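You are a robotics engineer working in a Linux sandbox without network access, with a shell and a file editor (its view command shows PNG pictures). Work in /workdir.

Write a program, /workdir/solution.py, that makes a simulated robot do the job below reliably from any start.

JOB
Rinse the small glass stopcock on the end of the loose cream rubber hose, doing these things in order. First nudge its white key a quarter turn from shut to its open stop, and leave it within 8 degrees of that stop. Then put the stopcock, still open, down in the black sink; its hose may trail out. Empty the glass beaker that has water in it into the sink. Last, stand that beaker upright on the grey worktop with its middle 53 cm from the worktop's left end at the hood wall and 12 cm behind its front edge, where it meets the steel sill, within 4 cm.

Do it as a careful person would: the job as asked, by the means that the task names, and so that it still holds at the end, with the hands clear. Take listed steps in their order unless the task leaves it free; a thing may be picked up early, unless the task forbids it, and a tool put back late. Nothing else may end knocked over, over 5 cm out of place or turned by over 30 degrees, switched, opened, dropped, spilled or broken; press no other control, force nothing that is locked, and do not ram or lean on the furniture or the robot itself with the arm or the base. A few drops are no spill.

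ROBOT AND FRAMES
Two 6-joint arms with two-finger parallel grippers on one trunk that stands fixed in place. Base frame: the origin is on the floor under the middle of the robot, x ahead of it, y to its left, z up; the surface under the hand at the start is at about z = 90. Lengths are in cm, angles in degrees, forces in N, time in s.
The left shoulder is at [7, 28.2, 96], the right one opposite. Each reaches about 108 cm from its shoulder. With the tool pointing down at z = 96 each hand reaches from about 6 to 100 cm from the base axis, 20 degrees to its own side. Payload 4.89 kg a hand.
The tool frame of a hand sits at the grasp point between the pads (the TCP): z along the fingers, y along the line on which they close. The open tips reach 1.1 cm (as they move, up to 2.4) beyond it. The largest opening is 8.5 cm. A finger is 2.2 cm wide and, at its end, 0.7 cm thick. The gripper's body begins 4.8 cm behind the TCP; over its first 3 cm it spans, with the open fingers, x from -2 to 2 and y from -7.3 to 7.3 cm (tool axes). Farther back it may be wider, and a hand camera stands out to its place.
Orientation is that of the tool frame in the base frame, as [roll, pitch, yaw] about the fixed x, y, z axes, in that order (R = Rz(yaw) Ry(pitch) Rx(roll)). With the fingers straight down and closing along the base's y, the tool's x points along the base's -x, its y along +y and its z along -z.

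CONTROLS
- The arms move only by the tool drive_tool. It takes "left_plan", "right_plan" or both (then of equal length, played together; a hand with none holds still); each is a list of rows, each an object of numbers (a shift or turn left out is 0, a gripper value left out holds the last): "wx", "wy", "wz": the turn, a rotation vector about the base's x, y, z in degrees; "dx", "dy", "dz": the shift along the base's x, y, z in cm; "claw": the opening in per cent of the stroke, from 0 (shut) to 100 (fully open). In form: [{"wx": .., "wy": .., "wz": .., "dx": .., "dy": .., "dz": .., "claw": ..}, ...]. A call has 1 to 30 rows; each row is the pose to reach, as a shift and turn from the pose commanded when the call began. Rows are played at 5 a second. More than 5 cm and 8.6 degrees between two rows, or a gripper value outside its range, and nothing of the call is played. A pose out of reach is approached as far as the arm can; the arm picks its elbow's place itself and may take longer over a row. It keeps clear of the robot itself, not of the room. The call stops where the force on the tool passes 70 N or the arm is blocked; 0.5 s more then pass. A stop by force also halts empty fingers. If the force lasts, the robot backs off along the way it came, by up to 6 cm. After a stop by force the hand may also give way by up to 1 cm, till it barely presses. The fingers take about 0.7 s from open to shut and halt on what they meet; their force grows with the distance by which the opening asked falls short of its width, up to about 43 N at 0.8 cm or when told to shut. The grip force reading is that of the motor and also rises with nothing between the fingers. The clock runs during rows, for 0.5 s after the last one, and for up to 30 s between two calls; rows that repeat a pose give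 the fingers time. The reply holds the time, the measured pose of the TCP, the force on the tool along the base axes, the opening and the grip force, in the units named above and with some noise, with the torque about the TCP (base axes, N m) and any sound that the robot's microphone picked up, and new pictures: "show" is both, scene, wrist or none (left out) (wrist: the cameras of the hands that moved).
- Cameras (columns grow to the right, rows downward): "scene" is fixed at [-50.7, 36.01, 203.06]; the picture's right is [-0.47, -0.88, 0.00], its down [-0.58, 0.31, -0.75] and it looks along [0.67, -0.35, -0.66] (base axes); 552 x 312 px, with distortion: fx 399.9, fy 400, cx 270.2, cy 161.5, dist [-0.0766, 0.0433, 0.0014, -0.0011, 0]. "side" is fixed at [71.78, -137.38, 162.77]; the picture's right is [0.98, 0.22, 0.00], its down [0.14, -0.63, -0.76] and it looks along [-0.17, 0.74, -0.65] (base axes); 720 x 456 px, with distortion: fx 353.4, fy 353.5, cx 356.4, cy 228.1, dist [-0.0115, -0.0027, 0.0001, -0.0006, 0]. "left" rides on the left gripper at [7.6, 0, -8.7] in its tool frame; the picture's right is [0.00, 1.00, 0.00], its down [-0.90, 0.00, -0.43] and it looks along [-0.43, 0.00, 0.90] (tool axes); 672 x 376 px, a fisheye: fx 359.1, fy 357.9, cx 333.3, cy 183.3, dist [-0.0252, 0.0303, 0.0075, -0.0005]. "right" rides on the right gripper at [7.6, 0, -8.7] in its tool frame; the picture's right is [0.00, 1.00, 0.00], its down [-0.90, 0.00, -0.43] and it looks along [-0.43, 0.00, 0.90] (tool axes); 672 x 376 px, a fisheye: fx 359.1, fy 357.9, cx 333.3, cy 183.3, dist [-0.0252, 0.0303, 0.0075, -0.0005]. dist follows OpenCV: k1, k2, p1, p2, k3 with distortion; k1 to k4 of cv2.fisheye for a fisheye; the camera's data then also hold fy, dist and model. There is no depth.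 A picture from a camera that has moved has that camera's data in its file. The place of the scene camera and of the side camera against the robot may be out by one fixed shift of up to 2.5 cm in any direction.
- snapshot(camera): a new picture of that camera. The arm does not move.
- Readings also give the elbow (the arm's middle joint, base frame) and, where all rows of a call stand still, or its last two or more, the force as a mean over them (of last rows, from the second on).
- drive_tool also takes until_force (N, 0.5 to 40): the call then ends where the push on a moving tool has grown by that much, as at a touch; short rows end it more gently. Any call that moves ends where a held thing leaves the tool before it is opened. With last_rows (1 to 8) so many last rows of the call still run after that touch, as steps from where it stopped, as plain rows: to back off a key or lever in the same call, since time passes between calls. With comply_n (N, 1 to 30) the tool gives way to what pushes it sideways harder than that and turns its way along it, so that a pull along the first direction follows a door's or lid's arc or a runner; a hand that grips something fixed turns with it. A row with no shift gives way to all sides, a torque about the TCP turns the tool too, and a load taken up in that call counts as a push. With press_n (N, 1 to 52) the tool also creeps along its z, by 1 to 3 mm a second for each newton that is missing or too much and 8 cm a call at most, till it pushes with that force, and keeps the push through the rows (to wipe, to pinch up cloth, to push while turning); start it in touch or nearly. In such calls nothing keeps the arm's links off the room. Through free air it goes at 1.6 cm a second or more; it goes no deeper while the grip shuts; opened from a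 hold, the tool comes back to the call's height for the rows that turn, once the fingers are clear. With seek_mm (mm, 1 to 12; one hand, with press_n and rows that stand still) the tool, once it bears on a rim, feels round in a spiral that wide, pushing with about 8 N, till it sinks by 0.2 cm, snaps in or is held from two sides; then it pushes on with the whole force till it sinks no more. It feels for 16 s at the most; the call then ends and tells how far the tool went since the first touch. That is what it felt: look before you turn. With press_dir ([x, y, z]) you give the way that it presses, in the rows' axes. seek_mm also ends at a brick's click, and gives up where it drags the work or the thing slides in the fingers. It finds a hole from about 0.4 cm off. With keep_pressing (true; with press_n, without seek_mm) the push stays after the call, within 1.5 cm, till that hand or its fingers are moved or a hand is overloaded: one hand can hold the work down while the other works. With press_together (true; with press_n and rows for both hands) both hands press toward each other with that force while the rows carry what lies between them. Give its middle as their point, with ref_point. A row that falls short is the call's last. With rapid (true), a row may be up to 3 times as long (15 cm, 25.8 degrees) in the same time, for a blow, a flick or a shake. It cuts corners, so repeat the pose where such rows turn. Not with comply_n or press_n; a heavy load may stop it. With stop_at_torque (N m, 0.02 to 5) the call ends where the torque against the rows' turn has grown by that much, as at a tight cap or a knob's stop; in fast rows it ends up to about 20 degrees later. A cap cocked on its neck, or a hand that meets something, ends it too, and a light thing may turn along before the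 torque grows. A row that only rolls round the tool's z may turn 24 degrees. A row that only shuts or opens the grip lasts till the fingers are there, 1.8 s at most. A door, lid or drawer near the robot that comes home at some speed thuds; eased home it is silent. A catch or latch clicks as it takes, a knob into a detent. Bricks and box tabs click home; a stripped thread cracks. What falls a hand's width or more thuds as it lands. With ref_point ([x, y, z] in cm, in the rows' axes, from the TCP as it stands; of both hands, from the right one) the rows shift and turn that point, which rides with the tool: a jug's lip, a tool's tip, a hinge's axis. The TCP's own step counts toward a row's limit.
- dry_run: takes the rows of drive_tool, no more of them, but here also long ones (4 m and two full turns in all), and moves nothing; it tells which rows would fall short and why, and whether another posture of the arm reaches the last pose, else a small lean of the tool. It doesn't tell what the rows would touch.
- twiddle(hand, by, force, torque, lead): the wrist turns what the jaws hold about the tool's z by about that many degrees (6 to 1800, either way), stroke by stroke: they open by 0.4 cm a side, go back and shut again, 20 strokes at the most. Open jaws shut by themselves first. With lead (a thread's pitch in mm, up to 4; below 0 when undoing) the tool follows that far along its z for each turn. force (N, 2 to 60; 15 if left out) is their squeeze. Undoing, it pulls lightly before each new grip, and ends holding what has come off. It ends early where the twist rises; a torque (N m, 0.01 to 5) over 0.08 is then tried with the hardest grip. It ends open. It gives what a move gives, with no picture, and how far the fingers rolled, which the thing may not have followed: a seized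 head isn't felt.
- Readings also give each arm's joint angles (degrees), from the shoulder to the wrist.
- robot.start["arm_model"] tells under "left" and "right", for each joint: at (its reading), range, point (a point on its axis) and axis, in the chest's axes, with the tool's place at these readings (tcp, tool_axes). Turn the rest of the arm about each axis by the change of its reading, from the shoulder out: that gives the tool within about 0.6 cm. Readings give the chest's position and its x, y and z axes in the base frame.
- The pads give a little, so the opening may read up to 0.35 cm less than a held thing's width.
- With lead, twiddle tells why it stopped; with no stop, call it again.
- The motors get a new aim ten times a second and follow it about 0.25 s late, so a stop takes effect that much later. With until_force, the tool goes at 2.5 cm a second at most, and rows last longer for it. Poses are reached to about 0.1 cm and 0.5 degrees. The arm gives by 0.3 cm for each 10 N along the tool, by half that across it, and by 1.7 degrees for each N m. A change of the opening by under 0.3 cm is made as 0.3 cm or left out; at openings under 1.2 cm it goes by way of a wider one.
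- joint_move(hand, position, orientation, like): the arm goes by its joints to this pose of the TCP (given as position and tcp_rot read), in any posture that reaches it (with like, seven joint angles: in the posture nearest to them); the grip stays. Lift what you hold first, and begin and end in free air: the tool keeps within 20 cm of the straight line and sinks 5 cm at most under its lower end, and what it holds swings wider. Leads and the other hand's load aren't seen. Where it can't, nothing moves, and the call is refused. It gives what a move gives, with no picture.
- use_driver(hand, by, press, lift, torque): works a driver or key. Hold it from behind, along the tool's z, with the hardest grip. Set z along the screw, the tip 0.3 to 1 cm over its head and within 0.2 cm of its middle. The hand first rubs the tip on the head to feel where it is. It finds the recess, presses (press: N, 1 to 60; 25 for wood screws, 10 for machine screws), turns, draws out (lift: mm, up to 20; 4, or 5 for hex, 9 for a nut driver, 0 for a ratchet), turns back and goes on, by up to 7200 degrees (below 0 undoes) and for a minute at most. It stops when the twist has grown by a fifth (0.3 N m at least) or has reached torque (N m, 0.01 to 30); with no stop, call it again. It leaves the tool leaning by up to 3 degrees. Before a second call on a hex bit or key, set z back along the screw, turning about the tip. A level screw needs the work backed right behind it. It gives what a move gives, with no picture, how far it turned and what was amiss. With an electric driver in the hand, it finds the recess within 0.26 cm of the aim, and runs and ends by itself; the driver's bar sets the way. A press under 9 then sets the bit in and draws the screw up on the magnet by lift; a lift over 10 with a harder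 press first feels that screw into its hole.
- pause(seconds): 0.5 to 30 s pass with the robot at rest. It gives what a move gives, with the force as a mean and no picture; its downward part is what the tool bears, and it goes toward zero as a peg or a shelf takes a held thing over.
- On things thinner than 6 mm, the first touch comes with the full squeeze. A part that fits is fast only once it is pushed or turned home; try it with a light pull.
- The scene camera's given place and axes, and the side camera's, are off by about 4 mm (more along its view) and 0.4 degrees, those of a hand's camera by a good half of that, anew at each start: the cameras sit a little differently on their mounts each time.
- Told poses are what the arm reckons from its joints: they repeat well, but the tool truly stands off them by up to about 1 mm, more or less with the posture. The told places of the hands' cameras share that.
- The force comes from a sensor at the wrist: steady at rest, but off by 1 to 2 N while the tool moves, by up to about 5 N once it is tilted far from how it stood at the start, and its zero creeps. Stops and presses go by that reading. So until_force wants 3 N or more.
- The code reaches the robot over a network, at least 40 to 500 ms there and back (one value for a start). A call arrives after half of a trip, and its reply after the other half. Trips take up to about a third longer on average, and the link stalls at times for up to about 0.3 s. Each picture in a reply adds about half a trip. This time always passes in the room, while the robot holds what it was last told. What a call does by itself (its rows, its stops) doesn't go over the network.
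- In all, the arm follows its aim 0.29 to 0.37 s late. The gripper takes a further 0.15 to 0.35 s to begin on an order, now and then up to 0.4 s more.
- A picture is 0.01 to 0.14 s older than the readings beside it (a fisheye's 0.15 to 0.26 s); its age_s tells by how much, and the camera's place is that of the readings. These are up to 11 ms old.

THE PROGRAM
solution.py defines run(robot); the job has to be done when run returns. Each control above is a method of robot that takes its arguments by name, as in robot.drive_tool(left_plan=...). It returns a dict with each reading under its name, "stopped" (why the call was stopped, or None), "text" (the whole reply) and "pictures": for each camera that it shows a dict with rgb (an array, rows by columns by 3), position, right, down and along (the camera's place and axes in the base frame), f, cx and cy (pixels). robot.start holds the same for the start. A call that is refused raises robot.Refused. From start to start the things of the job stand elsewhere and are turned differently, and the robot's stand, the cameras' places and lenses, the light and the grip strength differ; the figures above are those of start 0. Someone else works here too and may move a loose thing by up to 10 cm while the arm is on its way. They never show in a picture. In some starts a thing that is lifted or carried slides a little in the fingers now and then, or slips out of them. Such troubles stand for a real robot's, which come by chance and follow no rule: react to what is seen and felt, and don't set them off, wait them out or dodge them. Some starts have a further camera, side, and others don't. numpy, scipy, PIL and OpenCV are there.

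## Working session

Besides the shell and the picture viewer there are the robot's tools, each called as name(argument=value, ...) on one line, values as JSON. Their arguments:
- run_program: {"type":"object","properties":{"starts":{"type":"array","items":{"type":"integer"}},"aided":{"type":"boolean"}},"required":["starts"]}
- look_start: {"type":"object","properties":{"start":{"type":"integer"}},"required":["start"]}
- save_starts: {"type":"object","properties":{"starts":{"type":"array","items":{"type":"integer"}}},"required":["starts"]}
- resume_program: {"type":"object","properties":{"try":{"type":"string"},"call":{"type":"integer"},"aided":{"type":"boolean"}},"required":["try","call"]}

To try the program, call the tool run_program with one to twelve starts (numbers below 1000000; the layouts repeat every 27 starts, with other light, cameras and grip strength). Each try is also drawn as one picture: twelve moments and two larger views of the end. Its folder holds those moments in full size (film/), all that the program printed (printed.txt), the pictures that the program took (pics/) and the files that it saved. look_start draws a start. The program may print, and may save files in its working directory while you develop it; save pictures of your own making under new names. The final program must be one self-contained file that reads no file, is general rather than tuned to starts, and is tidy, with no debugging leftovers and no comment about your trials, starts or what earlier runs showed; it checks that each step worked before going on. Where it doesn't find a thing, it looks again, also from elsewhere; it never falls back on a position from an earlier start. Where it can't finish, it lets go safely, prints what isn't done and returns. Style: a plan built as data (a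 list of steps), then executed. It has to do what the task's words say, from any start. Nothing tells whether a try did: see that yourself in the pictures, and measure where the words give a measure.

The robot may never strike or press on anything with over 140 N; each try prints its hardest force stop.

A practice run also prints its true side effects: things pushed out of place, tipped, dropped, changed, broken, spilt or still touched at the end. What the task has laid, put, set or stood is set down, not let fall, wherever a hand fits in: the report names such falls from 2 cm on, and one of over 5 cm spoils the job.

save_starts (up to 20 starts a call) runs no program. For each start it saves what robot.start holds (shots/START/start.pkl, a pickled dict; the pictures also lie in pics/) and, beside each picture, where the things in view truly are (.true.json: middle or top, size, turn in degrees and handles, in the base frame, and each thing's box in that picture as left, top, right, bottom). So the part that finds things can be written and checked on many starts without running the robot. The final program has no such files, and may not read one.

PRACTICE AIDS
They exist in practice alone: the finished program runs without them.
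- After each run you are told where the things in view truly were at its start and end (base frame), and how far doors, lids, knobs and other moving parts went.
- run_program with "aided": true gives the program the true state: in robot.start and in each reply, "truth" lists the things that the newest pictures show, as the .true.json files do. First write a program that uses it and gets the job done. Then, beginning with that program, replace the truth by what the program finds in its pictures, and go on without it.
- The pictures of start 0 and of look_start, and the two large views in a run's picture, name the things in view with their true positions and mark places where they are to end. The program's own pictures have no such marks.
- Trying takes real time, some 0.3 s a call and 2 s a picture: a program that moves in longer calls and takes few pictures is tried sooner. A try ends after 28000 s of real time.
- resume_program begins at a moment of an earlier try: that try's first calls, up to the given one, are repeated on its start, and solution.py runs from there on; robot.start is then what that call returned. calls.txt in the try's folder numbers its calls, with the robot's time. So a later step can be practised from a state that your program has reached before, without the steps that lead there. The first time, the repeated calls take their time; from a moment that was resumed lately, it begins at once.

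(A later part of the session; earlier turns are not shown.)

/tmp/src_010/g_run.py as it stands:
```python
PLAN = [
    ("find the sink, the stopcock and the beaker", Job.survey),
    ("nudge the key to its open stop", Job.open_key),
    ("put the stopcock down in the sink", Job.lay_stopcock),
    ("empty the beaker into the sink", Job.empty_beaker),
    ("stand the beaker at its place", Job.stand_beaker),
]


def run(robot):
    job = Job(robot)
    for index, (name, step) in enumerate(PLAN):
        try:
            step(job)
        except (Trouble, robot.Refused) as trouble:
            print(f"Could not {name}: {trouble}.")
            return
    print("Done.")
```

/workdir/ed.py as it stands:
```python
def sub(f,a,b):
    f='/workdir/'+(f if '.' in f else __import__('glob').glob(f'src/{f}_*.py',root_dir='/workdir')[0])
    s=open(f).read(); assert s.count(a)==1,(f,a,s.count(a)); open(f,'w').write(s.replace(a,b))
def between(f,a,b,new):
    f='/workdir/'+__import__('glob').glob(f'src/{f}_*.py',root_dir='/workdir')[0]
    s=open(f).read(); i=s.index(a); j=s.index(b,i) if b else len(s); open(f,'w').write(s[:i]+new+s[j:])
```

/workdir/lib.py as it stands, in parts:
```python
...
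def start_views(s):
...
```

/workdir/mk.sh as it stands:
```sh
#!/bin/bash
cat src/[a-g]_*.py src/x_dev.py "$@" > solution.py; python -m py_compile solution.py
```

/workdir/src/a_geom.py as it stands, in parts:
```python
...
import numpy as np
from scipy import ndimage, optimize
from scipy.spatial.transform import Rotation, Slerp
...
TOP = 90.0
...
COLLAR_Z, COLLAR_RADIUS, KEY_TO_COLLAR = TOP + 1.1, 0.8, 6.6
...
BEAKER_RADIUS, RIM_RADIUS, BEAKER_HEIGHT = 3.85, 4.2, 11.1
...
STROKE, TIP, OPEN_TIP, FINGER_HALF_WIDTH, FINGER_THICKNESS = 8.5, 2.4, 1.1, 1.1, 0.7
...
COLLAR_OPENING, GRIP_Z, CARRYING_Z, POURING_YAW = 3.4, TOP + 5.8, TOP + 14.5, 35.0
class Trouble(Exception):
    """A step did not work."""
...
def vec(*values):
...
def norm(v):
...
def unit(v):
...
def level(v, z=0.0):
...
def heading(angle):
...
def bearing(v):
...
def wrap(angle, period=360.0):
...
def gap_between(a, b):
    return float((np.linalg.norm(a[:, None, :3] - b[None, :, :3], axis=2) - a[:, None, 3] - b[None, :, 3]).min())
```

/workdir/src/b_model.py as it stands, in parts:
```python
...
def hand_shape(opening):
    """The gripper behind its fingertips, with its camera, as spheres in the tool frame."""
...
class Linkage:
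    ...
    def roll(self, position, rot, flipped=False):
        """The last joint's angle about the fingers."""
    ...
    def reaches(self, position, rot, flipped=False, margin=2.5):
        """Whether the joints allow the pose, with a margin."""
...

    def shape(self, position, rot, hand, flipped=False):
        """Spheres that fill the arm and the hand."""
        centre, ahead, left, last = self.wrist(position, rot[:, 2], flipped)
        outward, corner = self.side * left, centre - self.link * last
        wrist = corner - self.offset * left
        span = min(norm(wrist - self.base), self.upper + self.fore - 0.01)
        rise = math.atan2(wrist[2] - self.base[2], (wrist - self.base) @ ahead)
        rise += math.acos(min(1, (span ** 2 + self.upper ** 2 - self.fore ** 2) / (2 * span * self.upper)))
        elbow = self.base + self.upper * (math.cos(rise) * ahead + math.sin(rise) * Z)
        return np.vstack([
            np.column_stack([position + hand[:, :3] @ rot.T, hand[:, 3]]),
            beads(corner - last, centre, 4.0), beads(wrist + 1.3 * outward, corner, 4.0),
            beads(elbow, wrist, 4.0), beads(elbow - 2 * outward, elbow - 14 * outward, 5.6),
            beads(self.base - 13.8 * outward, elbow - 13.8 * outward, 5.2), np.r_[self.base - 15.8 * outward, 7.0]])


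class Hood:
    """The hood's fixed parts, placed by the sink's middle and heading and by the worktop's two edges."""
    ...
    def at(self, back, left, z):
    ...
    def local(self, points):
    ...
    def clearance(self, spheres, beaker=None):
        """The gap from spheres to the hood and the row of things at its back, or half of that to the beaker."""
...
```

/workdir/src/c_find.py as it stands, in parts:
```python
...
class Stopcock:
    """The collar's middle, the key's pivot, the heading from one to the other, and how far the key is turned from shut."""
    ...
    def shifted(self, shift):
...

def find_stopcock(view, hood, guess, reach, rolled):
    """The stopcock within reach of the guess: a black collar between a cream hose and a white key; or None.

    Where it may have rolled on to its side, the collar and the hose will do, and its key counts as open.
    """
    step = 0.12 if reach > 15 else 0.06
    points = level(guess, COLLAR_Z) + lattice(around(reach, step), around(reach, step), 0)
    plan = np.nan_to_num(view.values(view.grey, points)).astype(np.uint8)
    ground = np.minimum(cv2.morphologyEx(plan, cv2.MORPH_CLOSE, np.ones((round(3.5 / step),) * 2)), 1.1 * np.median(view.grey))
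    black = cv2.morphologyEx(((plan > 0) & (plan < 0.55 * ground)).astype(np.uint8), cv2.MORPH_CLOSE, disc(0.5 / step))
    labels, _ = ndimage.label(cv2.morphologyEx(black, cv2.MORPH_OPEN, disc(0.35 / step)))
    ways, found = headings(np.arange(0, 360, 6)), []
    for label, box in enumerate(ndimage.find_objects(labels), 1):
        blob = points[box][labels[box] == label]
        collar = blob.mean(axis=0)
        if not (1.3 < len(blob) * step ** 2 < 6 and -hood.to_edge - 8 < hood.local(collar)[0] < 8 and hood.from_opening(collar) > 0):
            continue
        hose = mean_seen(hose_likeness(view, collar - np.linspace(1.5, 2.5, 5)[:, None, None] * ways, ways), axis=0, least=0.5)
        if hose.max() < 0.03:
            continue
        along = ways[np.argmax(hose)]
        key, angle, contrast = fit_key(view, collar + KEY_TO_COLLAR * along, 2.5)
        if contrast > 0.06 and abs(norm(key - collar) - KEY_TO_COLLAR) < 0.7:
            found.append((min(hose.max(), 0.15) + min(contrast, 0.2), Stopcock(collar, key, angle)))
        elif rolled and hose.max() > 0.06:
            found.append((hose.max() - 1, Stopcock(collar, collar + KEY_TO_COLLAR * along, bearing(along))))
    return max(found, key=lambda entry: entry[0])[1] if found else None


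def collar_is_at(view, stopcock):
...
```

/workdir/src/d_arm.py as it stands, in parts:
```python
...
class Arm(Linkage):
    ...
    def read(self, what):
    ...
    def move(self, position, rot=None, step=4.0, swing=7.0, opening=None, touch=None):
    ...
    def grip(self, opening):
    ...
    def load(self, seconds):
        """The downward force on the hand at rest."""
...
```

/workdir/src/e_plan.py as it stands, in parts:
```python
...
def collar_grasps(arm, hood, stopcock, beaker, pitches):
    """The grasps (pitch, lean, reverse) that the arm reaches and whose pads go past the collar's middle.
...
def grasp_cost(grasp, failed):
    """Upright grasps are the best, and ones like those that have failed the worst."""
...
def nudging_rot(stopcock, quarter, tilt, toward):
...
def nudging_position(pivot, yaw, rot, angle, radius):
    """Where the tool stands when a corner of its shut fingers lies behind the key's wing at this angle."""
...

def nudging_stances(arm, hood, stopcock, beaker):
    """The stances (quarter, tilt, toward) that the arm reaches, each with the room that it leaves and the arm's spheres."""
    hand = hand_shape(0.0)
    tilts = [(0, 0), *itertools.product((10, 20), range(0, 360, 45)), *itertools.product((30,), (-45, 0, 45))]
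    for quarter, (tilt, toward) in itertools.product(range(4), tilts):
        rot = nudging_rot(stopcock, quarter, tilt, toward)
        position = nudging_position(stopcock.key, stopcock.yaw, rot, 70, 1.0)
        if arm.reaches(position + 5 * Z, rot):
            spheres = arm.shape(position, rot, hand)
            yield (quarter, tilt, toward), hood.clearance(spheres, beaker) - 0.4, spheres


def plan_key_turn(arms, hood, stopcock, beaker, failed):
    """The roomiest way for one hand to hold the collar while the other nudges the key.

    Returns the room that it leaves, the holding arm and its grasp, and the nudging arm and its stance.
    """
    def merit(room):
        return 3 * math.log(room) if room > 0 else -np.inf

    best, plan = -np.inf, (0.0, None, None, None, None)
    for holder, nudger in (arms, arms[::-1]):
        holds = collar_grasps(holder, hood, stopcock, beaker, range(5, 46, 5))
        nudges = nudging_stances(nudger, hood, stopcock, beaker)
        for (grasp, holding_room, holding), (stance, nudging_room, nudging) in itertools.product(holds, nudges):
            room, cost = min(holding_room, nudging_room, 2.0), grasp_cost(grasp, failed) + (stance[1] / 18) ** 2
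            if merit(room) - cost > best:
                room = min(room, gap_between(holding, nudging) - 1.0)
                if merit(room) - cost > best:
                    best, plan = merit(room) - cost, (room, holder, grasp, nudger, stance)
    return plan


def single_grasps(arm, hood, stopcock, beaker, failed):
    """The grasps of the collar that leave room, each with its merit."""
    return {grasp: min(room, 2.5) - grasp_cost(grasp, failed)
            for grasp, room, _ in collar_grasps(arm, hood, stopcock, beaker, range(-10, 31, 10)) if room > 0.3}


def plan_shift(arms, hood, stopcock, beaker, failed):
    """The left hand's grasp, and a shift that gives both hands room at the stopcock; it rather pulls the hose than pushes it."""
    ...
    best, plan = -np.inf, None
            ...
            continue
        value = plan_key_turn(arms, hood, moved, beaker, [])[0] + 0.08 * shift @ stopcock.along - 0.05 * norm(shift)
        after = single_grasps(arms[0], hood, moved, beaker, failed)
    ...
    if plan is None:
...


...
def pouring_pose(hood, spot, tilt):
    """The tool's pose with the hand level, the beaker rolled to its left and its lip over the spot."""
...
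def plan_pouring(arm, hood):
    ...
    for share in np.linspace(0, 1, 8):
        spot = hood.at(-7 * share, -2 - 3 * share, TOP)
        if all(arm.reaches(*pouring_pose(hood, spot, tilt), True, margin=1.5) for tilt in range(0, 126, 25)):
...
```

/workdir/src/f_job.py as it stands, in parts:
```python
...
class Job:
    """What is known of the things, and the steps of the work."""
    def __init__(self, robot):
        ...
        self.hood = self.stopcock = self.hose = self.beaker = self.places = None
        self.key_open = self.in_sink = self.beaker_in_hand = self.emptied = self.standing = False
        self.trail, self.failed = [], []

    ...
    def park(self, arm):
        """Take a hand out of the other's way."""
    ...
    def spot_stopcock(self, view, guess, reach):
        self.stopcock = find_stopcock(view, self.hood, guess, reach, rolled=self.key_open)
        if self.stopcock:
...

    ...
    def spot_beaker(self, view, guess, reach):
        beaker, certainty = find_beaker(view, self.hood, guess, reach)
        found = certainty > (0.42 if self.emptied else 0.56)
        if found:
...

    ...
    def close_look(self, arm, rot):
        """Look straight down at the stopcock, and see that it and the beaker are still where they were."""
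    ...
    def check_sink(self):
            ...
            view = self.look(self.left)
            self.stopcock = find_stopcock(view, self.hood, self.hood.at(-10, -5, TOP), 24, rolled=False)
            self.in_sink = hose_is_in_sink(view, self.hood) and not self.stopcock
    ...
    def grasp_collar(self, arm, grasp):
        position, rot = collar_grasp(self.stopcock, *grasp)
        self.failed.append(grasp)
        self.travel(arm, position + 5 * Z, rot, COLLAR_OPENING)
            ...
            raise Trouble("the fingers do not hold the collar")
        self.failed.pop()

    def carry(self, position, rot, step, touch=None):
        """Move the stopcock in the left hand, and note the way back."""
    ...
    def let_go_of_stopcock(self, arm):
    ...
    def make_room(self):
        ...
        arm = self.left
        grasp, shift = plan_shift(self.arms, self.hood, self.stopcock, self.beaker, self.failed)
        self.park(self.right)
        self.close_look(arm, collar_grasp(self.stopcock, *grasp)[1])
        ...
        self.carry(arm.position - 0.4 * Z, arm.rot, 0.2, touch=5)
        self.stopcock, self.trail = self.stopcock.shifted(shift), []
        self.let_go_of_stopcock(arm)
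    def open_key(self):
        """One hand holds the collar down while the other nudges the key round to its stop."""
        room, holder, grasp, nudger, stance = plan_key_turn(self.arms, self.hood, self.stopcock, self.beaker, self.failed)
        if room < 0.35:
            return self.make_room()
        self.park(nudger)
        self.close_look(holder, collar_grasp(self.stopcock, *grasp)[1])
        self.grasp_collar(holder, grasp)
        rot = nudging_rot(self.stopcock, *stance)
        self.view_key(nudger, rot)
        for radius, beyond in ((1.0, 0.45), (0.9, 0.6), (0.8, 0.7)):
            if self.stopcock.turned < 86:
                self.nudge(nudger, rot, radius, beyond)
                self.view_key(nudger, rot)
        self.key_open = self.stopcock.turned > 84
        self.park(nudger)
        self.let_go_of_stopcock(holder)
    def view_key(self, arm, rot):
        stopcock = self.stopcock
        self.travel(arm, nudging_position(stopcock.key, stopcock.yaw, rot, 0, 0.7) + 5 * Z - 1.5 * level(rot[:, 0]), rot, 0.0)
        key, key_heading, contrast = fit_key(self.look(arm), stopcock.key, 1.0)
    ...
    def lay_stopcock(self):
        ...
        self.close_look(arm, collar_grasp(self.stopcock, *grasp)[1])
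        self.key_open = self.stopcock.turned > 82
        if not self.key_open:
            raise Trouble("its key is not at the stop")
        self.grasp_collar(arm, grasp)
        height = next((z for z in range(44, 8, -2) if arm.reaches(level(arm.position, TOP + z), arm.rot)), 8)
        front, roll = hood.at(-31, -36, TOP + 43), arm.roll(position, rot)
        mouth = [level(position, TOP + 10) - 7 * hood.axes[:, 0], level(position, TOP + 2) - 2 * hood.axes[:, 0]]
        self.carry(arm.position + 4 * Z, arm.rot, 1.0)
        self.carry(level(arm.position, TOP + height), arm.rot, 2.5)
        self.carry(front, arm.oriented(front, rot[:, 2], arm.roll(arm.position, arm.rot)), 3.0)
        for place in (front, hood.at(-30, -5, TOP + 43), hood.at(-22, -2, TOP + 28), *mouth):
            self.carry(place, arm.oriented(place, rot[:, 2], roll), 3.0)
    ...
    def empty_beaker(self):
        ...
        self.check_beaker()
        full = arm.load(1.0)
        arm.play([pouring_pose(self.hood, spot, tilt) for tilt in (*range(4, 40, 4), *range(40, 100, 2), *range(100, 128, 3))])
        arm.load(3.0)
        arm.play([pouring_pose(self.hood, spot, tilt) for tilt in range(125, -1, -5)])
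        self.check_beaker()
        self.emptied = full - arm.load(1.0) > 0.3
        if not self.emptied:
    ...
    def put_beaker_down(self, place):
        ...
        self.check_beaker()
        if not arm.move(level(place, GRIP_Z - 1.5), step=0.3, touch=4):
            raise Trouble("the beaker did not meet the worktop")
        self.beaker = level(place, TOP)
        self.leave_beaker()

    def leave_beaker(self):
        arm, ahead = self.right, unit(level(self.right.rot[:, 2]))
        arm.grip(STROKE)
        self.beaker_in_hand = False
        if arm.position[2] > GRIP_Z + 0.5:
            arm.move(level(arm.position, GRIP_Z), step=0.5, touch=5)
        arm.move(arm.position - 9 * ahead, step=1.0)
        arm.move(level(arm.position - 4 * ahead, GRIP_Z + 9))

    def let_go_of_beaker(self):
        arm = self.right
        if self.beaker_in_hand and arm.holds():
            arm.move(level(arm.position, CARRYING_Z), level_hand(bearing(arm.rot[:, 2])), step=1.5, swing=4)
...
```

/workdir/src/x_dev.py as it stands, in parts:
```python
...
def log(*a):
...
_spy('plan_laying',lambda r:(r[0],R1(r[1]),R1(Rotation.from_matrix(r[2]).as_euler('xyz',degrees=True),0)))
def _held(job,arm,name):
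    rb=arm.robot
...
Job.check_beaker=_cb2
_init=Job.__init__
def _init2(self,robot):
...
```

View /workdir/v/a.png

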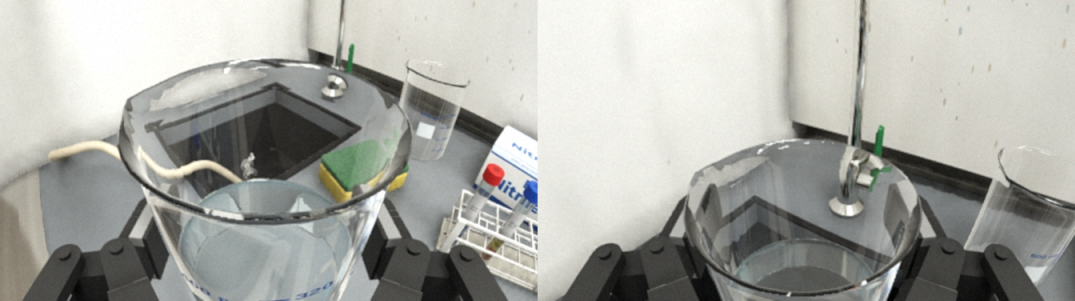

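```bash
cd /workdir && python - <<'E'
from ed import *
between('e','def nudging_stances','def plan_key_turn','''def viewing_position(stopcock, rot):
    """Where the nudging hand stands to see the key."""
    return nudging_position(stopcock.key, stopcock.yaw, rot, 0, 0.7) + 5 * Z - 1.5 * level(rot[:, 0])


def nudging_stances(arm, hood, stopcock, beaker):
    """The stances (quarter, tilt, toward) that the arm reaches, each with the room that it leaves and the space that it sweeps."""
    hand = hand_shape(0.0)
    tilts = [(0, 0), *itertools.product((10, 20), range(0, 360, 45)), *itertools.product((30,), (-45, 0, 45))]
    for quarter, (tilt, toward) in itertools.product(range(4), tilts):
        rot = nudging_rot(stopcock, quarter, tilt, toward)
        positions = [viewing_position(stopcock, rot), nudging_position(stopcock.key, stopcock.yaw, rot, 70, 1.0)]
        if all(arm.reaches(position, rot) for position in positions):
            spheres = np.vstack([arm.shape(position, rot, hand) for position in positions])
            yield (quarter, tilt, toward), hood.clearance(spheres, beaker) - 0.4, spheres


''')
between('e','def plan_key_turn','def single_grasps','''def plan_key_turn(arms, hood, stopcock, beaker, failed_grasps=(), failed_stances=()):
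    """The roomiest way for one hand to hold the collar while the other nudges the key.

    Returns the room that it leaves, the holding arm and its grasp, and the nudging arm and its stance.
    """
    def merit(room):
        return 3 * math.log(min(room, 2.0)) if room > 0 else -np.inf

    pairs = []
    for holder, nudger in (arms, arms[::-1]):
        holds = collar_grasps(holder, hood, stopcock, beaker, range(5, 46, 5))
        nudges = nudging_stances(nudger, hood, stopcock, beaker)
        for (grasp, holding_room, holding), (stance, nudging_room, nudging) in itertools.product(holds, nudges):
            cost = grasp_cost(grasp, failed_grasps) + (stance[1] / 18) ** 2 + 2 * failed_stances.count(stance)
            pairs.append((min(holding_room, nudging_room), cost, (holding, nudging), (holder, grasp, nudger, stance)))
    best, plan = -np.inf, (0.0, None, None, None, None)
    for room, cost, shapes, choice in sorted(pairs, key=lambda pair: pair[1]):
        if merit(room) - cost > best:
            room = min(room, gap_between(*shapes) - 1.0)
            if merit(room) - cost > best:
                best, plan = merit(room) - cost, (min(room, 2.0), *choice)
    return plan


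''')
sub('e','plan_key_turn(arms, hood, moved, beaker, [])','plan_key_turn(arms, hood, moved, beaker)')
sub('b','''    return float((np.linalg.norm(a[:, None, :3] - b[None, :, :3], axis=2) - a[:, None, 3] - b[None, :, 3]).min())
''' ,'') if 0 else None
sub('a','(np.linalg.norm(a[:, None, :3] - b[None, :, :3], axis=2) - a[:, None, 3]','(spatial.distance.cdist(a[:, :3], b[:, :3]) - a[:, None, 3]')
sub('a','from scipy import ndimage, optimize','from scipy import ndimage, optimize, spatial')
sub('f','self.trail, self.failed = [], []','self.trail, self.failed_grasps, self.failed_stances = [], [], []')
sub('f','self.failed.append(grasp)','self.failed_grasps.append(grasp)')
sub('f','''        self.failed.pop()
''','')
sub('f','self.beaker, self.failed)\n        self.park(self.right)','self.beaker, self.failed_grasps)\n        self.park(self.right)')
sub('f','self.stopcock, self.trail = self.stopcock.shifted(shift), []','self.stopcock, self.trail, self.failed_grasps = self.stopcock.shifted(shift), [], []')
sub('f','''plan_key_turn(self.arms, self.hood, self.stopcock, self.beaker, self.failed)''','''plan_key_turn(
            self.arms, self.hood, self.stopcock, self.beaker, self.failed_grasps, self.failed_stances)''')
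sub('f','''        rot = nudging_rot(self.stopcock, *stance)
''','''        self.failed_stances.append(stance)
        rot = nudging_rot(self.stopcock, *stance)
''')
sub('f','''        self.key_open = self.stopcock.turned > 84
''','''        if self.stopcock.turned < 84:
            raise Trouble("it has not come to the stop")
        self.key_open, self.failed_grasps = True, []
''')
sub('f','self.stopcock, self.beaker, self.failed)','self.stopcock, self.beaker, self.failed_grasps)')
sub('f',"nudging_position(stopcock.key, stopcock.yaw, rot, 0, 0.7) + 5 * Z - 1.5 * level(rot[:, 0])","viewing_position(stopcock, rot)")
sub('f','''        if not arm.move(level(place, GRIP_Z - 1.5), step=0.3, touch=4):
            raise Trouble("the beaker did not meet the worktop")
''','''        arm.move(level(place, GRIP_Z - 1.2), step=0.3, touch=4)
''')
E
./mk.sh; python - <<'E'
from lib import *
arms,_=start_views(0); hood=Hood(vec(68,38,90),0,33,15); a=arms[1]
for b,l in ((0,-2),(-3,-2)):
  for t in range(0,126,25):
    S=a.shape(*pouring_pose(hood,hood.at(b,l,TOP),t),hand_shape(8),True); c=[hood.clearance(s[None]) for s in S]; i=np.argmin(c); print(t,round(c[i],1),hood.local(S[i]).round().tolist(),S[i,3],end='; ')
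  print()
E
(for a in "0 18 19 16 1 25 2 3 4 5 6 7 8" "9 10 11 12 13 14 15 17 20 21 22 23 24 26"; do python mock.py $a > /tmp/mock_${a%% *}.txt 2>&1 & done; wait); cat /tmp/mock_{0,9}.txt | grep -v "^Done" | sed "s/'empty_beaker': 0.[0-9]//" | grep -v "{} $" | cut -c1-200; cat /tmp/mock_{0,9}.txt | grep -c "^Done"
```

```text
0 1.7 [4.0, -12.0, 104.0] 1.0; 25 1.6 [-3.0, -14.0, 101.0] 2.3; 50 0.8 [-2.0, -15.0, 102.0] 2.3; 75 1.2 [-2.0, -10.0, 103.0] 2.2; 100 0.5 [-0.0, -10.0, 99.0] 1.0; 125 0.7 [-1.0, -10.0, 100.0] 1.0; 
0 1.7 [1.0, -12.0, 104.0] 1.0; 25 4.3 [2.0, -13.0, 106.0] 1.0; 50 3.7 [-5.0, -15.0, 102.0] 2.3; 75 3.0 [-2.0, -8.0, 99.0] 1.0; 100 2.2 [-2.0, -9.0, 99.0] 1.0; 125 2.5 [-2.0, -8.0, 100.0] 1.0; 
0 t 175 cpu 3 {'open_key.grasp_collar': 0.5, 'open_key.let_go_of_stopcock': 0.5, 'lay_stopcock.carry': 0.5, 'lay_stopcock': 0.5, } 
19 t 174 cpu 3 {'open_key.grasp_collar': 0.6, 'open_key.let_go_of_stopcock': 0.6, } 
16 t 169 cpu 3 {'grasp_collar.travel': 0.9, 'lay_stopcock.grasp_collar': 0.9, 'lay_stopcock.carry': 0.9, } 
8 t 166 cpu 3 {} {'lay_stopcock.carry span': ([42.0, -3.0, 133.0], 81, 0.32, 166)}
27
```

```bash
cd /workdir && python - <<'E'
from ed import *
sub('e','hood.at(-7 * share, -2 - 3 * share, TOP)','hood.at(-3 - 4 * share, -1.5 - 3.5 * share, TOP)')
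sub('b','''    def shape(self, position''','''    def highest(self, position, rot):
        """The highest point over a position that the hand reaches, up to the height at which the hose hangs clear."""
        heights = [z for z in range(44, 8, -1) if self.reaches(level(position, TOP + z), rot, margin=1.5)]
        return level(position, TOP + max(heights, default=8))

    def shape(self, position''')
between('f','        height = next((z for z','        mouth = [','''        roll = arm.roll(position, rot)
        front, corner = (arm.highest(hood.at(-31, left, TOP), rot) for left in (-36, -5))
''')
sub('f','self.carry(level(arm.position, TOP + height), arm.rot, 2.5)','self.carry(arm.highest(arm.position, arm.rot), arm.rot, 2.5)')
sub('f','(front, hood.at(-30, -5, TOP + 43), hood.at(','(front, corner, hood.at(')
sub('f','''        self.key_open = self.stopcock.turned > 82
        if not self.key_open:
            raise Trouble("its key is not at the stop")
''','')
sub('f','''        if self.stopcock.turned < 84:
            raise Trouble("it has not come to the stop")
        self.key_open, self.failed_grasps = True, []
        self.park(nudger)
        self.let_go_of_stopcock(holder)
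''','''        self.park(nudger)
        self.let_go_of_stopcock(holder)
        self.close_look(holder, holder.rot)
        if not 84 < self.stopcock.turned < 100:
            raise Trouble("it does not stand at the stop")
        self.key_open, self.failed_grasps = True, []
''')
between('c_find'[0],'def find_stopcock','    step = 0.12','') if 0 else None
f='src/c_find.py'
sub(f,'def find_stopcock(view, hood, guess, reach, rolled):','def find_stopcock(view, hood, guess, reach, is_open):')
sub(f,'Where it may have rolled on to its side, the collar and the hose will do, and its key counts as open.','One that is known to be open may lie on its side: then its key shows which way it points, or else its hose.')
sub(f,'''        if contrast > 0.06 and abs(norm(key - collar) - KEY_TO_COLLAR) < 0.7:
            found.append((min(hose.max(), 0.15) + min(contrast, 0.2), Stopcock(collar, key, angle)))
        elif rolled and hose.max() > 0.06:
''','''        if contrast > 0.06 and abs(norm(key - collar) - KEY_TO_COLLAR) < 0.7:
            askew = wrap(angle - bearing(key - collar), 180)
            if is_open and 10 < abs(askew) < 35:
                key = collar + KEY_TO_COLLAR * heading(bearing(key - collar) + askew)
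            found.append((min(hose.max(), 0.15) + min(contrast, 0.2), Stopcock(collar, key, angle)))
        elif is_open and hose.max() > 0.06:
''')
sub('f','reach, rolled=self.key_open)','reach, self.key_open)')
sub('f','24, rolled=False)','24, is_open=False)')
sub('f','self.key_open = self.in_sink = self.beaker_in_hand = self.emptied','self.key_open = self.in_sink = self.beaker_in_hand = self.tipped = self.emptied')
sub('f','''        arm.load(3.0)
''','''        arm.load(3.0)
        again, self.tipped = self.tipped, True
''')
sub('f','self.emptied = full - arm.load(1.0) > 0.3','self.emptied = full - arm.load(1.0) > 0.3 or again')
sub('f','(0.42 if self.emptied else 0.56)','(0.42 if self.tipped else 0.56)')
between('f','    def leave_beaker','    def let_go_of_beaker','''    def leave_beaker(self):
        """Open the fingers and draw them back from below the beaker's flared rim."""
        arm, ahead = self.right, unit(level(self.right.rot[:, 2]))
        arm.grip(STROKE)
        self.beaker_in_hand = False
        if GRIP_Z + 0.5 < arm.position[2] < TOP + BEAKER_HEIGHT + FINGER_HALF_WIDTH:
            arm.move(level(arm.position, GRIP_Z), step=0.5, touch=5)
        arm.move(arm.position - 9 * ahead, step=1.0)
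        arm.move(level(arm.position - 4 * ahead, GRIP_Z + 10))

''')
sub('f','''        if self.beaker_in_hand and arm.holds():''','''        arm.load(1.0)
        if self.beaker_in_hand and arm.holds():''')
s=open('src/x_dev.py').read(); i=s.index('def _held'); j=s.index('_init=Job.__init__'); open('src/x_dev.py','w').write(s[:i]+s[j:])
open('fault.py','w').write('''
FAULTS={(46.5,-5.6):('sc',1),(54.2,-21.7):('sc',2),(49.9,-15.8):('sc',7),(59.1,3.3):('bk',0),(45.1,-15.4):('sc',1),(39.9,-3.8):('sc',3)}
def _fault(job):
    if not hasattr(job,'fault'):
        k=[t for t in job.left.robot.start.get('truth') or [] if t['name']=='stopcock key']
        job.fault=next((f for p,f in FAULTS.items() if k and norm(vec(*p)-k[0]['pivot'][:2])<.5),None); job.n=0
    return job.fault or (None,None)
_carry=Job.carry
def _carry2(self,*a,**k):
    r=_carry(self,*a,**k); what,n=_fault(self); self.n+=1
    if what=='sc' and self.n==n:
        self.left.grip(4.0); self.left.grip(0.0); log('SLIP'); raise Trouble('injected slip')
    return r
Job.carry=_carry2
_cb=Job.check_beaker
def _cb2(self):
    _cb(self); what,n=_fault(self); a=self.right
    if what=='bk' and a.position[2]>GRIP_Z+1:
        self.fault=None; a.grip(STROKE); a.move(a.position+6*Z,step=1.5); a.grip(0.0); log('SLIP'); raise Trouble('injected slip')
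Job.check_beaker=_cb2
''')
E
./mk.sh; (for a in "0 18 8 1 6" "15 22 11 14 19"; do python mock.py $a > /tmp/mock_${a%% *}.txt 2>&1 & done; wait); cat /tmp/mock_{0,15}.txt | grep -v "^Done" | cut -c1-200; ./mk.sh fault.py; python mock.py 2
```

```text
0 t 178 cpu 3 {'open_key.grasp_collar': 0.5, 'open_key.let_go_of_stopcock': 0.5, 'lay_stopcock.carry': 0.5, 'lay_stopcock': 0.5} 
18 t 184 cpu 3 {} 
8 t 168 cpu 3 {} 
1 t 174 cpu 3 {} 
6 t 180 cpu 3 {} 
15 t 177 cpu 3 {} 
22 t 187 cpu 3 {} 
11 t 167 cpu 3 {} 
14 t 169 cpu 3 {} 
19 t 178 cpu 3 {'open_key.grasp_collar': 0.6, 'open_key.let_go_of_stopcock': 0.6} 
Done.
2 t 189 cpu 4 {} 
```

```bash
cd /workdir && ls && wc -l src/*.py fault.py && cat fault.py && cat mk.sh
```

```text
__pycache__
base.py
e1.py
e2.py
e3.py
e4.py
e5.py
ed.py
fault.py
lib.py
mk.sh
mock.py
pics
reg_bk.py
reg_bk2.py
reg_bk3.py
reg_collar.py
reg_sc.py
runs
shots
solution.py
src
start0
summ.py
t1.py
t2.py
tools.py
v
v1.py
   98 src/a_geom.py
  129 src/b_model.py
  117 src/c_cam.py
  202 src/c_find.py
  102 src/d_arm.py
  182 src/e_plan.py
  366 src/f_job.py
   29 src/g_run.py
   58 src/x_dev.py
   20 fault.py
 1303 total

FAULTS={(46.5,-5.6):('sc',1),(54.2,-21.7):('sc',2),(49.9,-15.8):('sc',7),(59.1,3.3):('bk',0),(45.1,-15.4):('sc',1),(39.9,-3.8):('sc',3)}
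def _fault(job):
    if not hasattr(job,'fault'):
        k=[t for t in job.left.robot.start.get('truth') or [] if t['name']=='stopcock key']
        job.fault=next((f for p,f in FAULTS.items() if k and norm(vec(*p)-k[0]['pivot'][:2])<.5),None); job.n=0
    return job.fault or (None,None)
_carry=Job.carry
def _carry2(self,*a,**k):
    r=_carry(self,*a,**k); what,n=_fault(self); self.n+=1
    if what=='sc' and self.n==n:
        self.left.grip(4.0); self.left.grip(0.0); log('SLIP'); raise Trouble('injected slip')
    return r
Job.carry=_carry2
_cb=Job.check_beaker
def _cb2(self):
    _cb(self); what,n=_fault(self); a=self.right
    if what=='bk' and a.position[2]>GRIP_Z+1:
        self.fault=None; a.grip(STROKE); a.move(a.position+6*Z,step=1.5); a.grip(0.0); log('SLIP'); raise Trouble('injected slip')
Job.check_beaker=_cb2
#!/bin/bash
cat src/[a-g]_*.py src/x_dev.py "$@" > solution.py; python -m py_compile solution.py
```

```bash
cd /workdir && cat src/f_job.py src/g_run.py
```

```text
# ---------------------------------------------------------------- the job

class Job:
    """What is known of the things, and the steps of the work."""

    def __init__(self, robot):
        self.left, self.right = self.arms = Arm(robot, "left"), Arm(robot, "right")
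        self.hood = self.stopcock = self.hose = self.beaker = self.places = None
        self.key_open = self.in_sink = self.beaker_in_hand = self.tipped = self.emptied = self.standing = False
        self.trail, self.failed_grasps, self.failed_stances = [], [], []

    def other(self, arm):
        return self.right if arm is self.left else self.left

    def look(self, arm):
        return arm.look(self.other(arm))

    def travel(self, arm, position, rot, opening=None):
        """Go to a pose by the first way that keeps clear of the hood, the beaker and the other arm."""
        other = self.other(arm).spheres()
        hand = hand_shape(arm.opening() if opening is None else opening)

        def room(pose):
            if not arm.reaches(*pose, arm.flipped, margin=0.7):
                return -9
            spheres = arm.shape(*pose, hand, arm.flipped)
            return min(self.hood.clearance(spheres, self.beaker), gap_between(spheres, other) - 1)

        start, end = (arm.position, arm.rot), (position, rot)
        home, high = unit(level(arm.base - position)), max(arm.position[2], position[2], TOP + 22)
        detours = [[]] + [[(level(position, high + up) + back * home + out * arm.side * Y, rot)]
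                          for up, back, out in itertools.product((0, 10, 22), (0, 12), (0, 14))]
        detours = [first + detour for first in ([], [(level(arm.position, high), rot)], [(level(arm.position, high), arm.rot)])
                   for detour in detours]
        enough, best, way = min(1.5, room(end) - 0.1), -np.inf, None
        for detour in detours:
            stops = [start, *detour, end]
            poses = [pose for a, b in zip(stops, stops[1:]) for pose in arm.line(a, b)]
            least = min(map(room, poses[::-2]))
            if least > best:
                best, way = least, poses
            if best >= enough:
                break
        if best < min(0, room(start)) - 0.5:
            raise Trouble(f"there is no free way for the {arm.name} hand")
        arm.play(way, opening)

    def park(self, arm):
        """Take a hand out of the other's way."""
        hood = self.hood
        if arm is self.left:
            position, rot = hood.at(-24, -14, TOP + 34), tool(hood.yaw)
        elif arm.flipped:
            position, rot = turned_over_pose(hood)
        else:
            position, rot = hood.at(-16, -86, TOP + 30), tool(hood.yaw)
        if norm(arm.position - position) > 1:
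            self.travel(arm, position, rot, 0.0)

    def let_go(self):
        """Set down what a hand holds, where it was taken up, and draw both hands clear."""
        for arm in sorted(self.arms, key=Arm.holds):
            try:
                if arm.flipped:
                    self.let_go_of_beaker()
                else:
                    self.let_go_of_stopcock(arm)
            except Trouble as trouble:
                print(f"The {arm.name} hand could not draw clear: {trouble}.")

    # ------------------------------------------------------------ looking

    def seek_hood(self):
        for position in ((38, 25, 128), (32, 18, 130), (46, 16, 126), (40, 28, 120)):
            self.left.move(position, tool(0), opening=STROKE)
            self.hood = find_hood(self.look(self.left))
            if self.hood:
                return
        raise Trouble("it is not in sight")

    def seek_stopcock(self):
        """Look over the front of the worktop for the stopcock."""
        viewpoints = [(self.right, -28, -52), (self.right, -20, -64), (self.right, -34, -42),
                      (self.left, -26, -24), (self.left, -18, -34), (self.left, -36, -14), (self.right, -12, -48)]
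        self.hose = [-X]
        for arm, back, left in viewpoints:
            if arm is self.left:
                self.park(self.right)
            elif self.hood.local(self.left.position)[1] < left + 25:
                self.park(self.left)
            position = self.hood.at(back, left, TOP + 33)
            self.travel(arm, position, tool(self.hood.yaw), STROKE)
            if self.spot_stopcock(self.look(arm), position, 40):
                return
        if not (self.key_open and self.check_sink()):
            raise Trouble("it is not in sight")

    def spot_stopcock(self, view, guess, reach):
        self.stopcock = find_stopcock(view, self.hood, guess, reach, self.key_open)
        if self.stopcock:
            self.hose = max(self.hose, trace_hose(view, self.stopcock), key=len)
        return self.stopcock

    def seek_beaker(self):
        """Look for the beaker between the stopcock's place and the sink."""
        for back, left in ((-22, -16), (-26, -28), (-16, -32), (-20, -44), (-34, -20)):
            if self.hood.local(self.right.position)[1] > left - 30:
                self.park(self.right)
            position = self.hood.at(back, left, TOP + 36)
            self.travel(self.left, position, tool(self.hood.yaw), STROKE)
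            if self.spot_beaker(self.look(self.left), position, 24):
                return
        raise Trouble("it is not in sight")

    def spot_beaker(self, view, guess, reach):
        beaker, certainty = find_beaker(view, self.hood, guess, reach)
        found = certainty > (0.42 if self.tipped else 0.56)
        if found:
            self.beaker = beaker
        return found

    def beaker_stays(self, *views):
        """Whether the beaker stands where it was, as far as the views tell; its place is brought up to date."""
        before = self.beaker
        for view in views:
            if self.spot_beaker(view, before, 12):
                return norm(self.beaker - before) < 2
        if any(view.share_seen(np.vstack([points for points, _ in beaker_outline(view, before)])) > 0.8 for view in views):
            self.beaker = None
        return self.beaker is not None

    def close_look(self, arm, rot):
        """Look straight down at the stopcock, and see that it and the beaker are still where they were."""
        before = self.stopcock
        middle = (before.collar + before.key) / 2
        position = level(middle, TOP + 17) - 2 * level(rot[:, 0])
        self.travel(arm, position, arm.oriented(position, -Z, arm.roll(position, rot)), STROKE)
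        view = self.look(arm)
        stopcock = self.spot_stopcock(view, middle, 14)
        if not self.beaker_stays(view):
            raise Trouble("the beaker has moved")
        if not stopcock or norm(stopcock.key - before.key) > 1.5:
            raise Trouble("the stopcock has moved")

    def check_sink(self):
        """See that the hose runs down into the sink and that the stopcock does not lie beside it."""
        for back, left, up in ((-14, -7, 22), (-8, -8, 18)):
            self.travel(self.left, self.hood.at(back, left, TOP + up), tool(self.hood.yaw), STROKE)
            view = self.look(self.left)
            self.stopcock = find_stopcock(view, self.hood, self.hood.at(-10, -5, TOP), 24, is_open=False)
            self.in_sink = hose_is_in_sink(view, self.hood) and not self.stopcock
            if self.in_sink or self.stopcock:
                break
        return self.in_sink

    # ------------------------------------------------------------ the stopcock

    def grasp_collar(self, arm, grasp):
        position, rot = collar_grasp(self.stopcock, *grasp)
        self.failed_grasps.append(grasp)
        self.travel(arm, position + 5 * Z, rot, COLLAR_OPENING)
        if not collar_is_at(self.look(arm), self.stopcock):
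            raise Trouble("the collar is not under the hand")
        if arm.move(position, step=1.0, touch=7) and arm.position[2] > position[2] + 0.3:
            raise Trouble("the hand met something on its way to the collar")
        arm.grip(0.0)
        if not 2 * COLLAR_RADIUS - 0.35 < arm.opening() < 2 * COLLAR_RADIUS + 0.3:
            raise Trouble("the fingers do not hold the collar")

    def carry(self, position, rot, step, touch=None):
        """Move the stopcock in the left hand, and note the way back."""
        self.trail.append((self.left.position, self.left.rot))
        touched = self.left.move(position, rot, step, swing=6, touch=touch)
        if not self.left.holds():
            raise Trouble("the stopcock slipped out")
        return touched

    def let_go_of_stopcock(self, arm):
        if arm is self.left and self.trail:
            while self.trail and (arm.holds() or self.hood.from_opening(arm.position) < 12):
                position, rot = self.trail.pop()
                arm.move(position, rot, 2.5 if self.trail else 0.5, swing=6, touch=None if self.trail else 5)
            self.trail = []
            if not arm.holds():
                self.stopcock = None
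        if arm.holds():
            arm.grip(COLLAR_OPENING)
        if arm.position[2] < TOP + 15:
            arm.move(level(arm.position, TOP + 16), step=2.0)

    def make_room(self):
        """Shift the stopcock a little, to where both hands can get at it."""
        arm = self.left
        grasp, shift = plan_shift(self.arms, self.hood, self.stopcock, self.beaker, self.failed_grasps)
        self.park(self.right)
        self.close_look(arm, collar_grasp(self.stopcock, *grasp)[1])
        self.grasp_collar(arm, grasp)
        self.carry(arm.position + shift + 0.4 * Z, arm.rot, 1.0)
        self.carry(arm.position - 0.4 * Z, arm.rot, 0.2, touch=5)
        self.stopcock, self.trail, self.failed_grasps = self.stopcock.shifted(shift), [], []
        self.let_go_of_stopcock(arm)

    def open_key(self):
        """One hand holds the collar down while the other nudges the key round to its stop."""
        room, holder, grasp, nudger, stance = plan_key_turn(
            self.arms, self.hood, self.stopcock, self.beaker, self.failed_grasps, self.failed_stances)
        if room < 0.35:
            return self.make_room()
        self.park(nudger)
        self.close_look(holder, collar_grasp(self.stopcock, *grasp)[1])
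        self.grasp_collar(holder, grasp)
        self.failed_stances.append(stance)
        rot = nudging_rot(self.stopcock, *stance)
        self.view_key(nudger, rot)
        for radius, beyond in ((1.0, 0.45), (0.9, 0.6), (0.8, 0.7)):
            if self.stopcock.turned < 86:
                self.nudge(nudger, rot, radius, beyond)
                self.view_key(nudger, rot)
        self.park(nudger)
        self.let_go_of_stopcock(holder)
        self.close_look(holder, holder.rot)
        if not 84 < self.stopcock.turned < 100:
            raise Trouble("it does not stand at the stop")
        self.key_open, self.failed_grasps = True, []

    def view_key(self, arm, rot):
        stopcock = self.stopcock
        self.travel(arm, viewing_position(stopcock, rot), rot, 0.0)
        key, key_heading, contrast = fit_key(self.look(arm), stopcock.key, 1.0)
        if contrast < 0.08:
            raise Trouble("the key is not in sight")
        self.stopcock = Stopcock(stopcock.collar, key, key_heading)

    def nudge(self, arm, rot, radius, beyond):
        """Come down behind the key's wing, sweep it round and ease it against its stop."""
        stopcock = self.stopcock

        def behind(angle):
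            return nudging_position(stopcock.key, stopcock.yaw, rot, angle, 0.7 + (radius - 0.7) * (max(angle, 0) / 90) ** 2)

        first = min(max(stopcock.turned, 0), 70)
        entry = behind(first) + 1.1 * heading(stopcock.yaw + first)
        arm.move(entry + 2 * Z, step=2.0)
        if arm.move(entry, step=0.5, touch=5):
            raise Trouble("the finger came down on something")
        if not arm.play([(behind(angle), rot) for angle in np.linspace(first - 6, 90, 13)], touch=6):
            arm.move(arm.position + beyond * heading(stopcock.yaw - 90), step=0.06, touch=4.5)
        arm.move(arm.position + (beyond + 0.2) * heading(stopcock.yaw + 90))
        arm.move(arm.position + 3 * Z)

    def lay_stopcock(self):
        """Lift the stopcock with its hose clear of the worktop, and put it down on the sink's floor."""
        arm, hood = self.left, self.hood
        self.places = self.places or laying_places(arm, hood)
        grasps = single_grasps(arm, hood, self.stopcock, self.beaker, self.failed_grasps)
        grasp, position, rot = plan_laying(hood, self.stopcock, self.hose, grasps, self.places)
        self.park(self.right)
        self.close_look(arm, collar_grasp(self.stopcock, *grasp)[1])
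        self.grasp_collar(arm, grasp)
        roll = arm.roll(position, rot)
        front, corner = (arm.highest(hood.at(-31, left, TOP), rot) for left in (-36, -5))
        mouth = [level(position, TOP + 10) - 7 * hood.axes[:, 0], level(position, TOP + 2) - 2 * hood.axes[:, 0]]
        self.carry(arm.position + 4 * Z, arm.rot, 1.0)
        self.carry(arm.highest(arm.position, arm.rot), arm.rot, 2.5)
        self.carry(front, arm.oriented(front, rot[:, 2], arm.roll(arm.position, arm.rot)), 3.0)
        for place in (front, corner, hood.at(-22, -2, TOP + 28), *mouth):
            self.carry(place, arm.oriented(place, rot[:, 2], roll), 3.0)
        touched = self.carry(position + 3 * Z, rot, 2.0, touch=8) or self.carry(position - 1.5 * Z, rot, 0.3, touch=4)
        if not touched or arm.position[2] > position[2] + 4:
            self.places = [place for place in self.places if place[2] is not rot]
            raise Trouble("it did not come to rest on the sink's floor")
        arm.grip(COLLAR_OPENING)
        arm.move(arm.position + 2 * Z, step=1.0)
        for place in mouth[::-1]:
            arm.move(place, arm.oriented(place, rot[:, 2], roll), step=2.5)
        self.trail = []
        if not self.check_sink():
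            raise Trouble("it did not stay there")

    # ------------------------------------------------------------ the beaker

    def take_beaker(self):
        """Come at the beaker with a level hand, looking again on the way, and lift it."""
        arm = self.right
        self.park(self.left)
        if not arm.flipped:
            self.park(arm)
            arm.flip(*turned_over_pose(self.hood))
        if not self.beaker_stays(self.look(self.left)):
            raise Trouble("the beaker has moved")
        yaw = plan_beaker_grasp(arm, self.hood, self.beaker)
        for back, up in ((15, 9), (10, 1), (6.5, 0)):
            self.travel(arm, level(self.beaker, GRIP_Z + up) - back * heading(yaw), level_hand(yaw), STROKE)
            if not self.beaker_stays(self.look(arm)):
                raise Trouble("the beaker has moved")
        position = level(self.beaker, GRIP_Z)
        arm.move(position - 6 * heading(yaw))
        if arm.move(position, step=0.5, touch=5) and norm(arm.position - position) > 0.6:
            raise Trouble("the fingers met the beaker")
        arm.grip(0.0)
        self.check_beaker()
        arm.move(arm.position + 1.5 * Z, step=0.5)
        self.check_beaker()
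        arm.move(level(arm.position, CARRYING_Z), step=1.5)
        self.check_beaker()

    def check_beaker(self):
        self.beaker_in_hand = abs(self.right.opening() - 2 * BEAKER_RADIUS - 0.15) < 0.55
        if not self.beaker_in_hand:
            raise Trouble("the fingers do not hold the beaker")

    def empty_beaker(self):
        """Tip the beaker over the sink, well past level, and feel that it has become lighter."""
        arm = self.right
        spot = plan_pouring(arm, self.hood)
        self.take_beaker()
        arm.move(*pouring_pose(self.hood, spot, 0), step=2.0, swing=4)
        self.check_beaker()
        full = arm.load(1.0)
        arm.play([pouring_pose(self.hood, spot, tilt) for tilt in (*range(4, 40, 4), *range(40, 100, 2), *range(100, 128, 3))])
        arm.load(3.0)
        again, self.tipped = self.tipped, True
        arm.play([pouring_pose(self.hood, spot, tilt) for tilt in range(125, -1, -5)])
        self.check_beaker()
        self.emptied = full - arm.load(1.0) > 0.3 or again
        if not self.emptied:
            raise Trouble("no water came out")

    def put_beaker_down(self, place):
        arm = self.right
        arm.move(level(place, CARRYING_Z), level_hand(plan_beaker_grasp(arm, self.hood, place)), step=2.0, swing=4)
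        self.check_beaker()
        arm.move(level(place, GRIP_Z - 1.2), step=0.3, touch=4)
        self.beaker = level(place, TOP)
        self.leave_beaker()

    def leave_beaker(self):
        """Open the fingers and draw them back from below the beaker's flared rim."""
        arm, ahead = self.right, unit(level(self.right.rot[:, 2]))
        arm.grip(STROKE)
        self.beaker_in_hand = False
        if GRIP_Z + 0.5 < arm.position[2] < TOP + BEAKER_HEIGHT + FINGER_HALF_WIDTH:
            arm.move(level(arm.position, GRIP_Z), step=0.5, touch=5)
        arm.move(arm.position - 9 * ahead, step=1.0)
        arm.move(level(arm.position - 4 * ahead, GRIP_Z + 10))

    def let_go_of_beaker(self):
        arm = self.right
        arm.load(1.0)
        if self.beaker_in_hand and arm.holds():
            arm.move(level(arm.position, CARRYING_Z), level_hand(bearing(arm.rot[:, 2])), step=1.5, swing=4)
            self.put_beaker_down(self.beaker)
        elif self.beaker_in_hand or arm.position[2] < GRIP_Z + 8.5:
            self.leave_beaker()

    def stand_beaker(self):
        """Stand the beaker at its place and see that it is there."""
        goal = self.hood.goal
        if not self.beaker_in_hand:
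            self.take_beaker()
        self.put_beaker_down(goal)
        self.beaker_stays(self.look(self.right), self.look(self.left))
        self.standing = self.beaker is not None and norm(self.beaker - goal) < 2
        self.right.move(self.right.position + 12 * Z)


Step = collections.namedtuple("Step", "name action is_done")

PLAN = [
    Step("find the sink", Job.seek_hood, lambda job: job.hood),
    Step("find the stopcock", Job.seek_stopcock, lambda job: job.stopcock or job.in_sink),
    Step("find the beaker", Job.seek_beaker, lambda job: job.beaker is not None),
    Step("nudge the key to its open stop", Job.open_key, lambda job: job.key_open),
    Step("put the stopcock down in the sink", Job.lay_stopcock, lambda job: job.in_sink),
    Step("empty the beaker into the sink", Job.empty_beaker, lambda job: job.emptied),
    Step("stand the beaker at its place", Job.stand_beaker, lambda job: job.standing),
]
ATTEMPTS = 7


def run(robot):
    """Work on the first step that is not done, until all are done or one has used up its attempts."""
    job, attempts = Job(robot), collections.Counter()
    while True:
        steps = [step for step in PLAN if not step.is_done(job)]
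        if not steps or attempts[steps[0].name] == ATTEMPTS:
            break
        attempts[steps[0].name] += 1
        try:
            steps[0].action(job)
        except Trouble as trouble:
            print(f"Could not yet {steps[0].name}: {trouble}.")
            job.let_go()
    job.let_go()
    print("Not done: " + "; ".join(step.name for step in steps) + "." if steps else "Done.")
```

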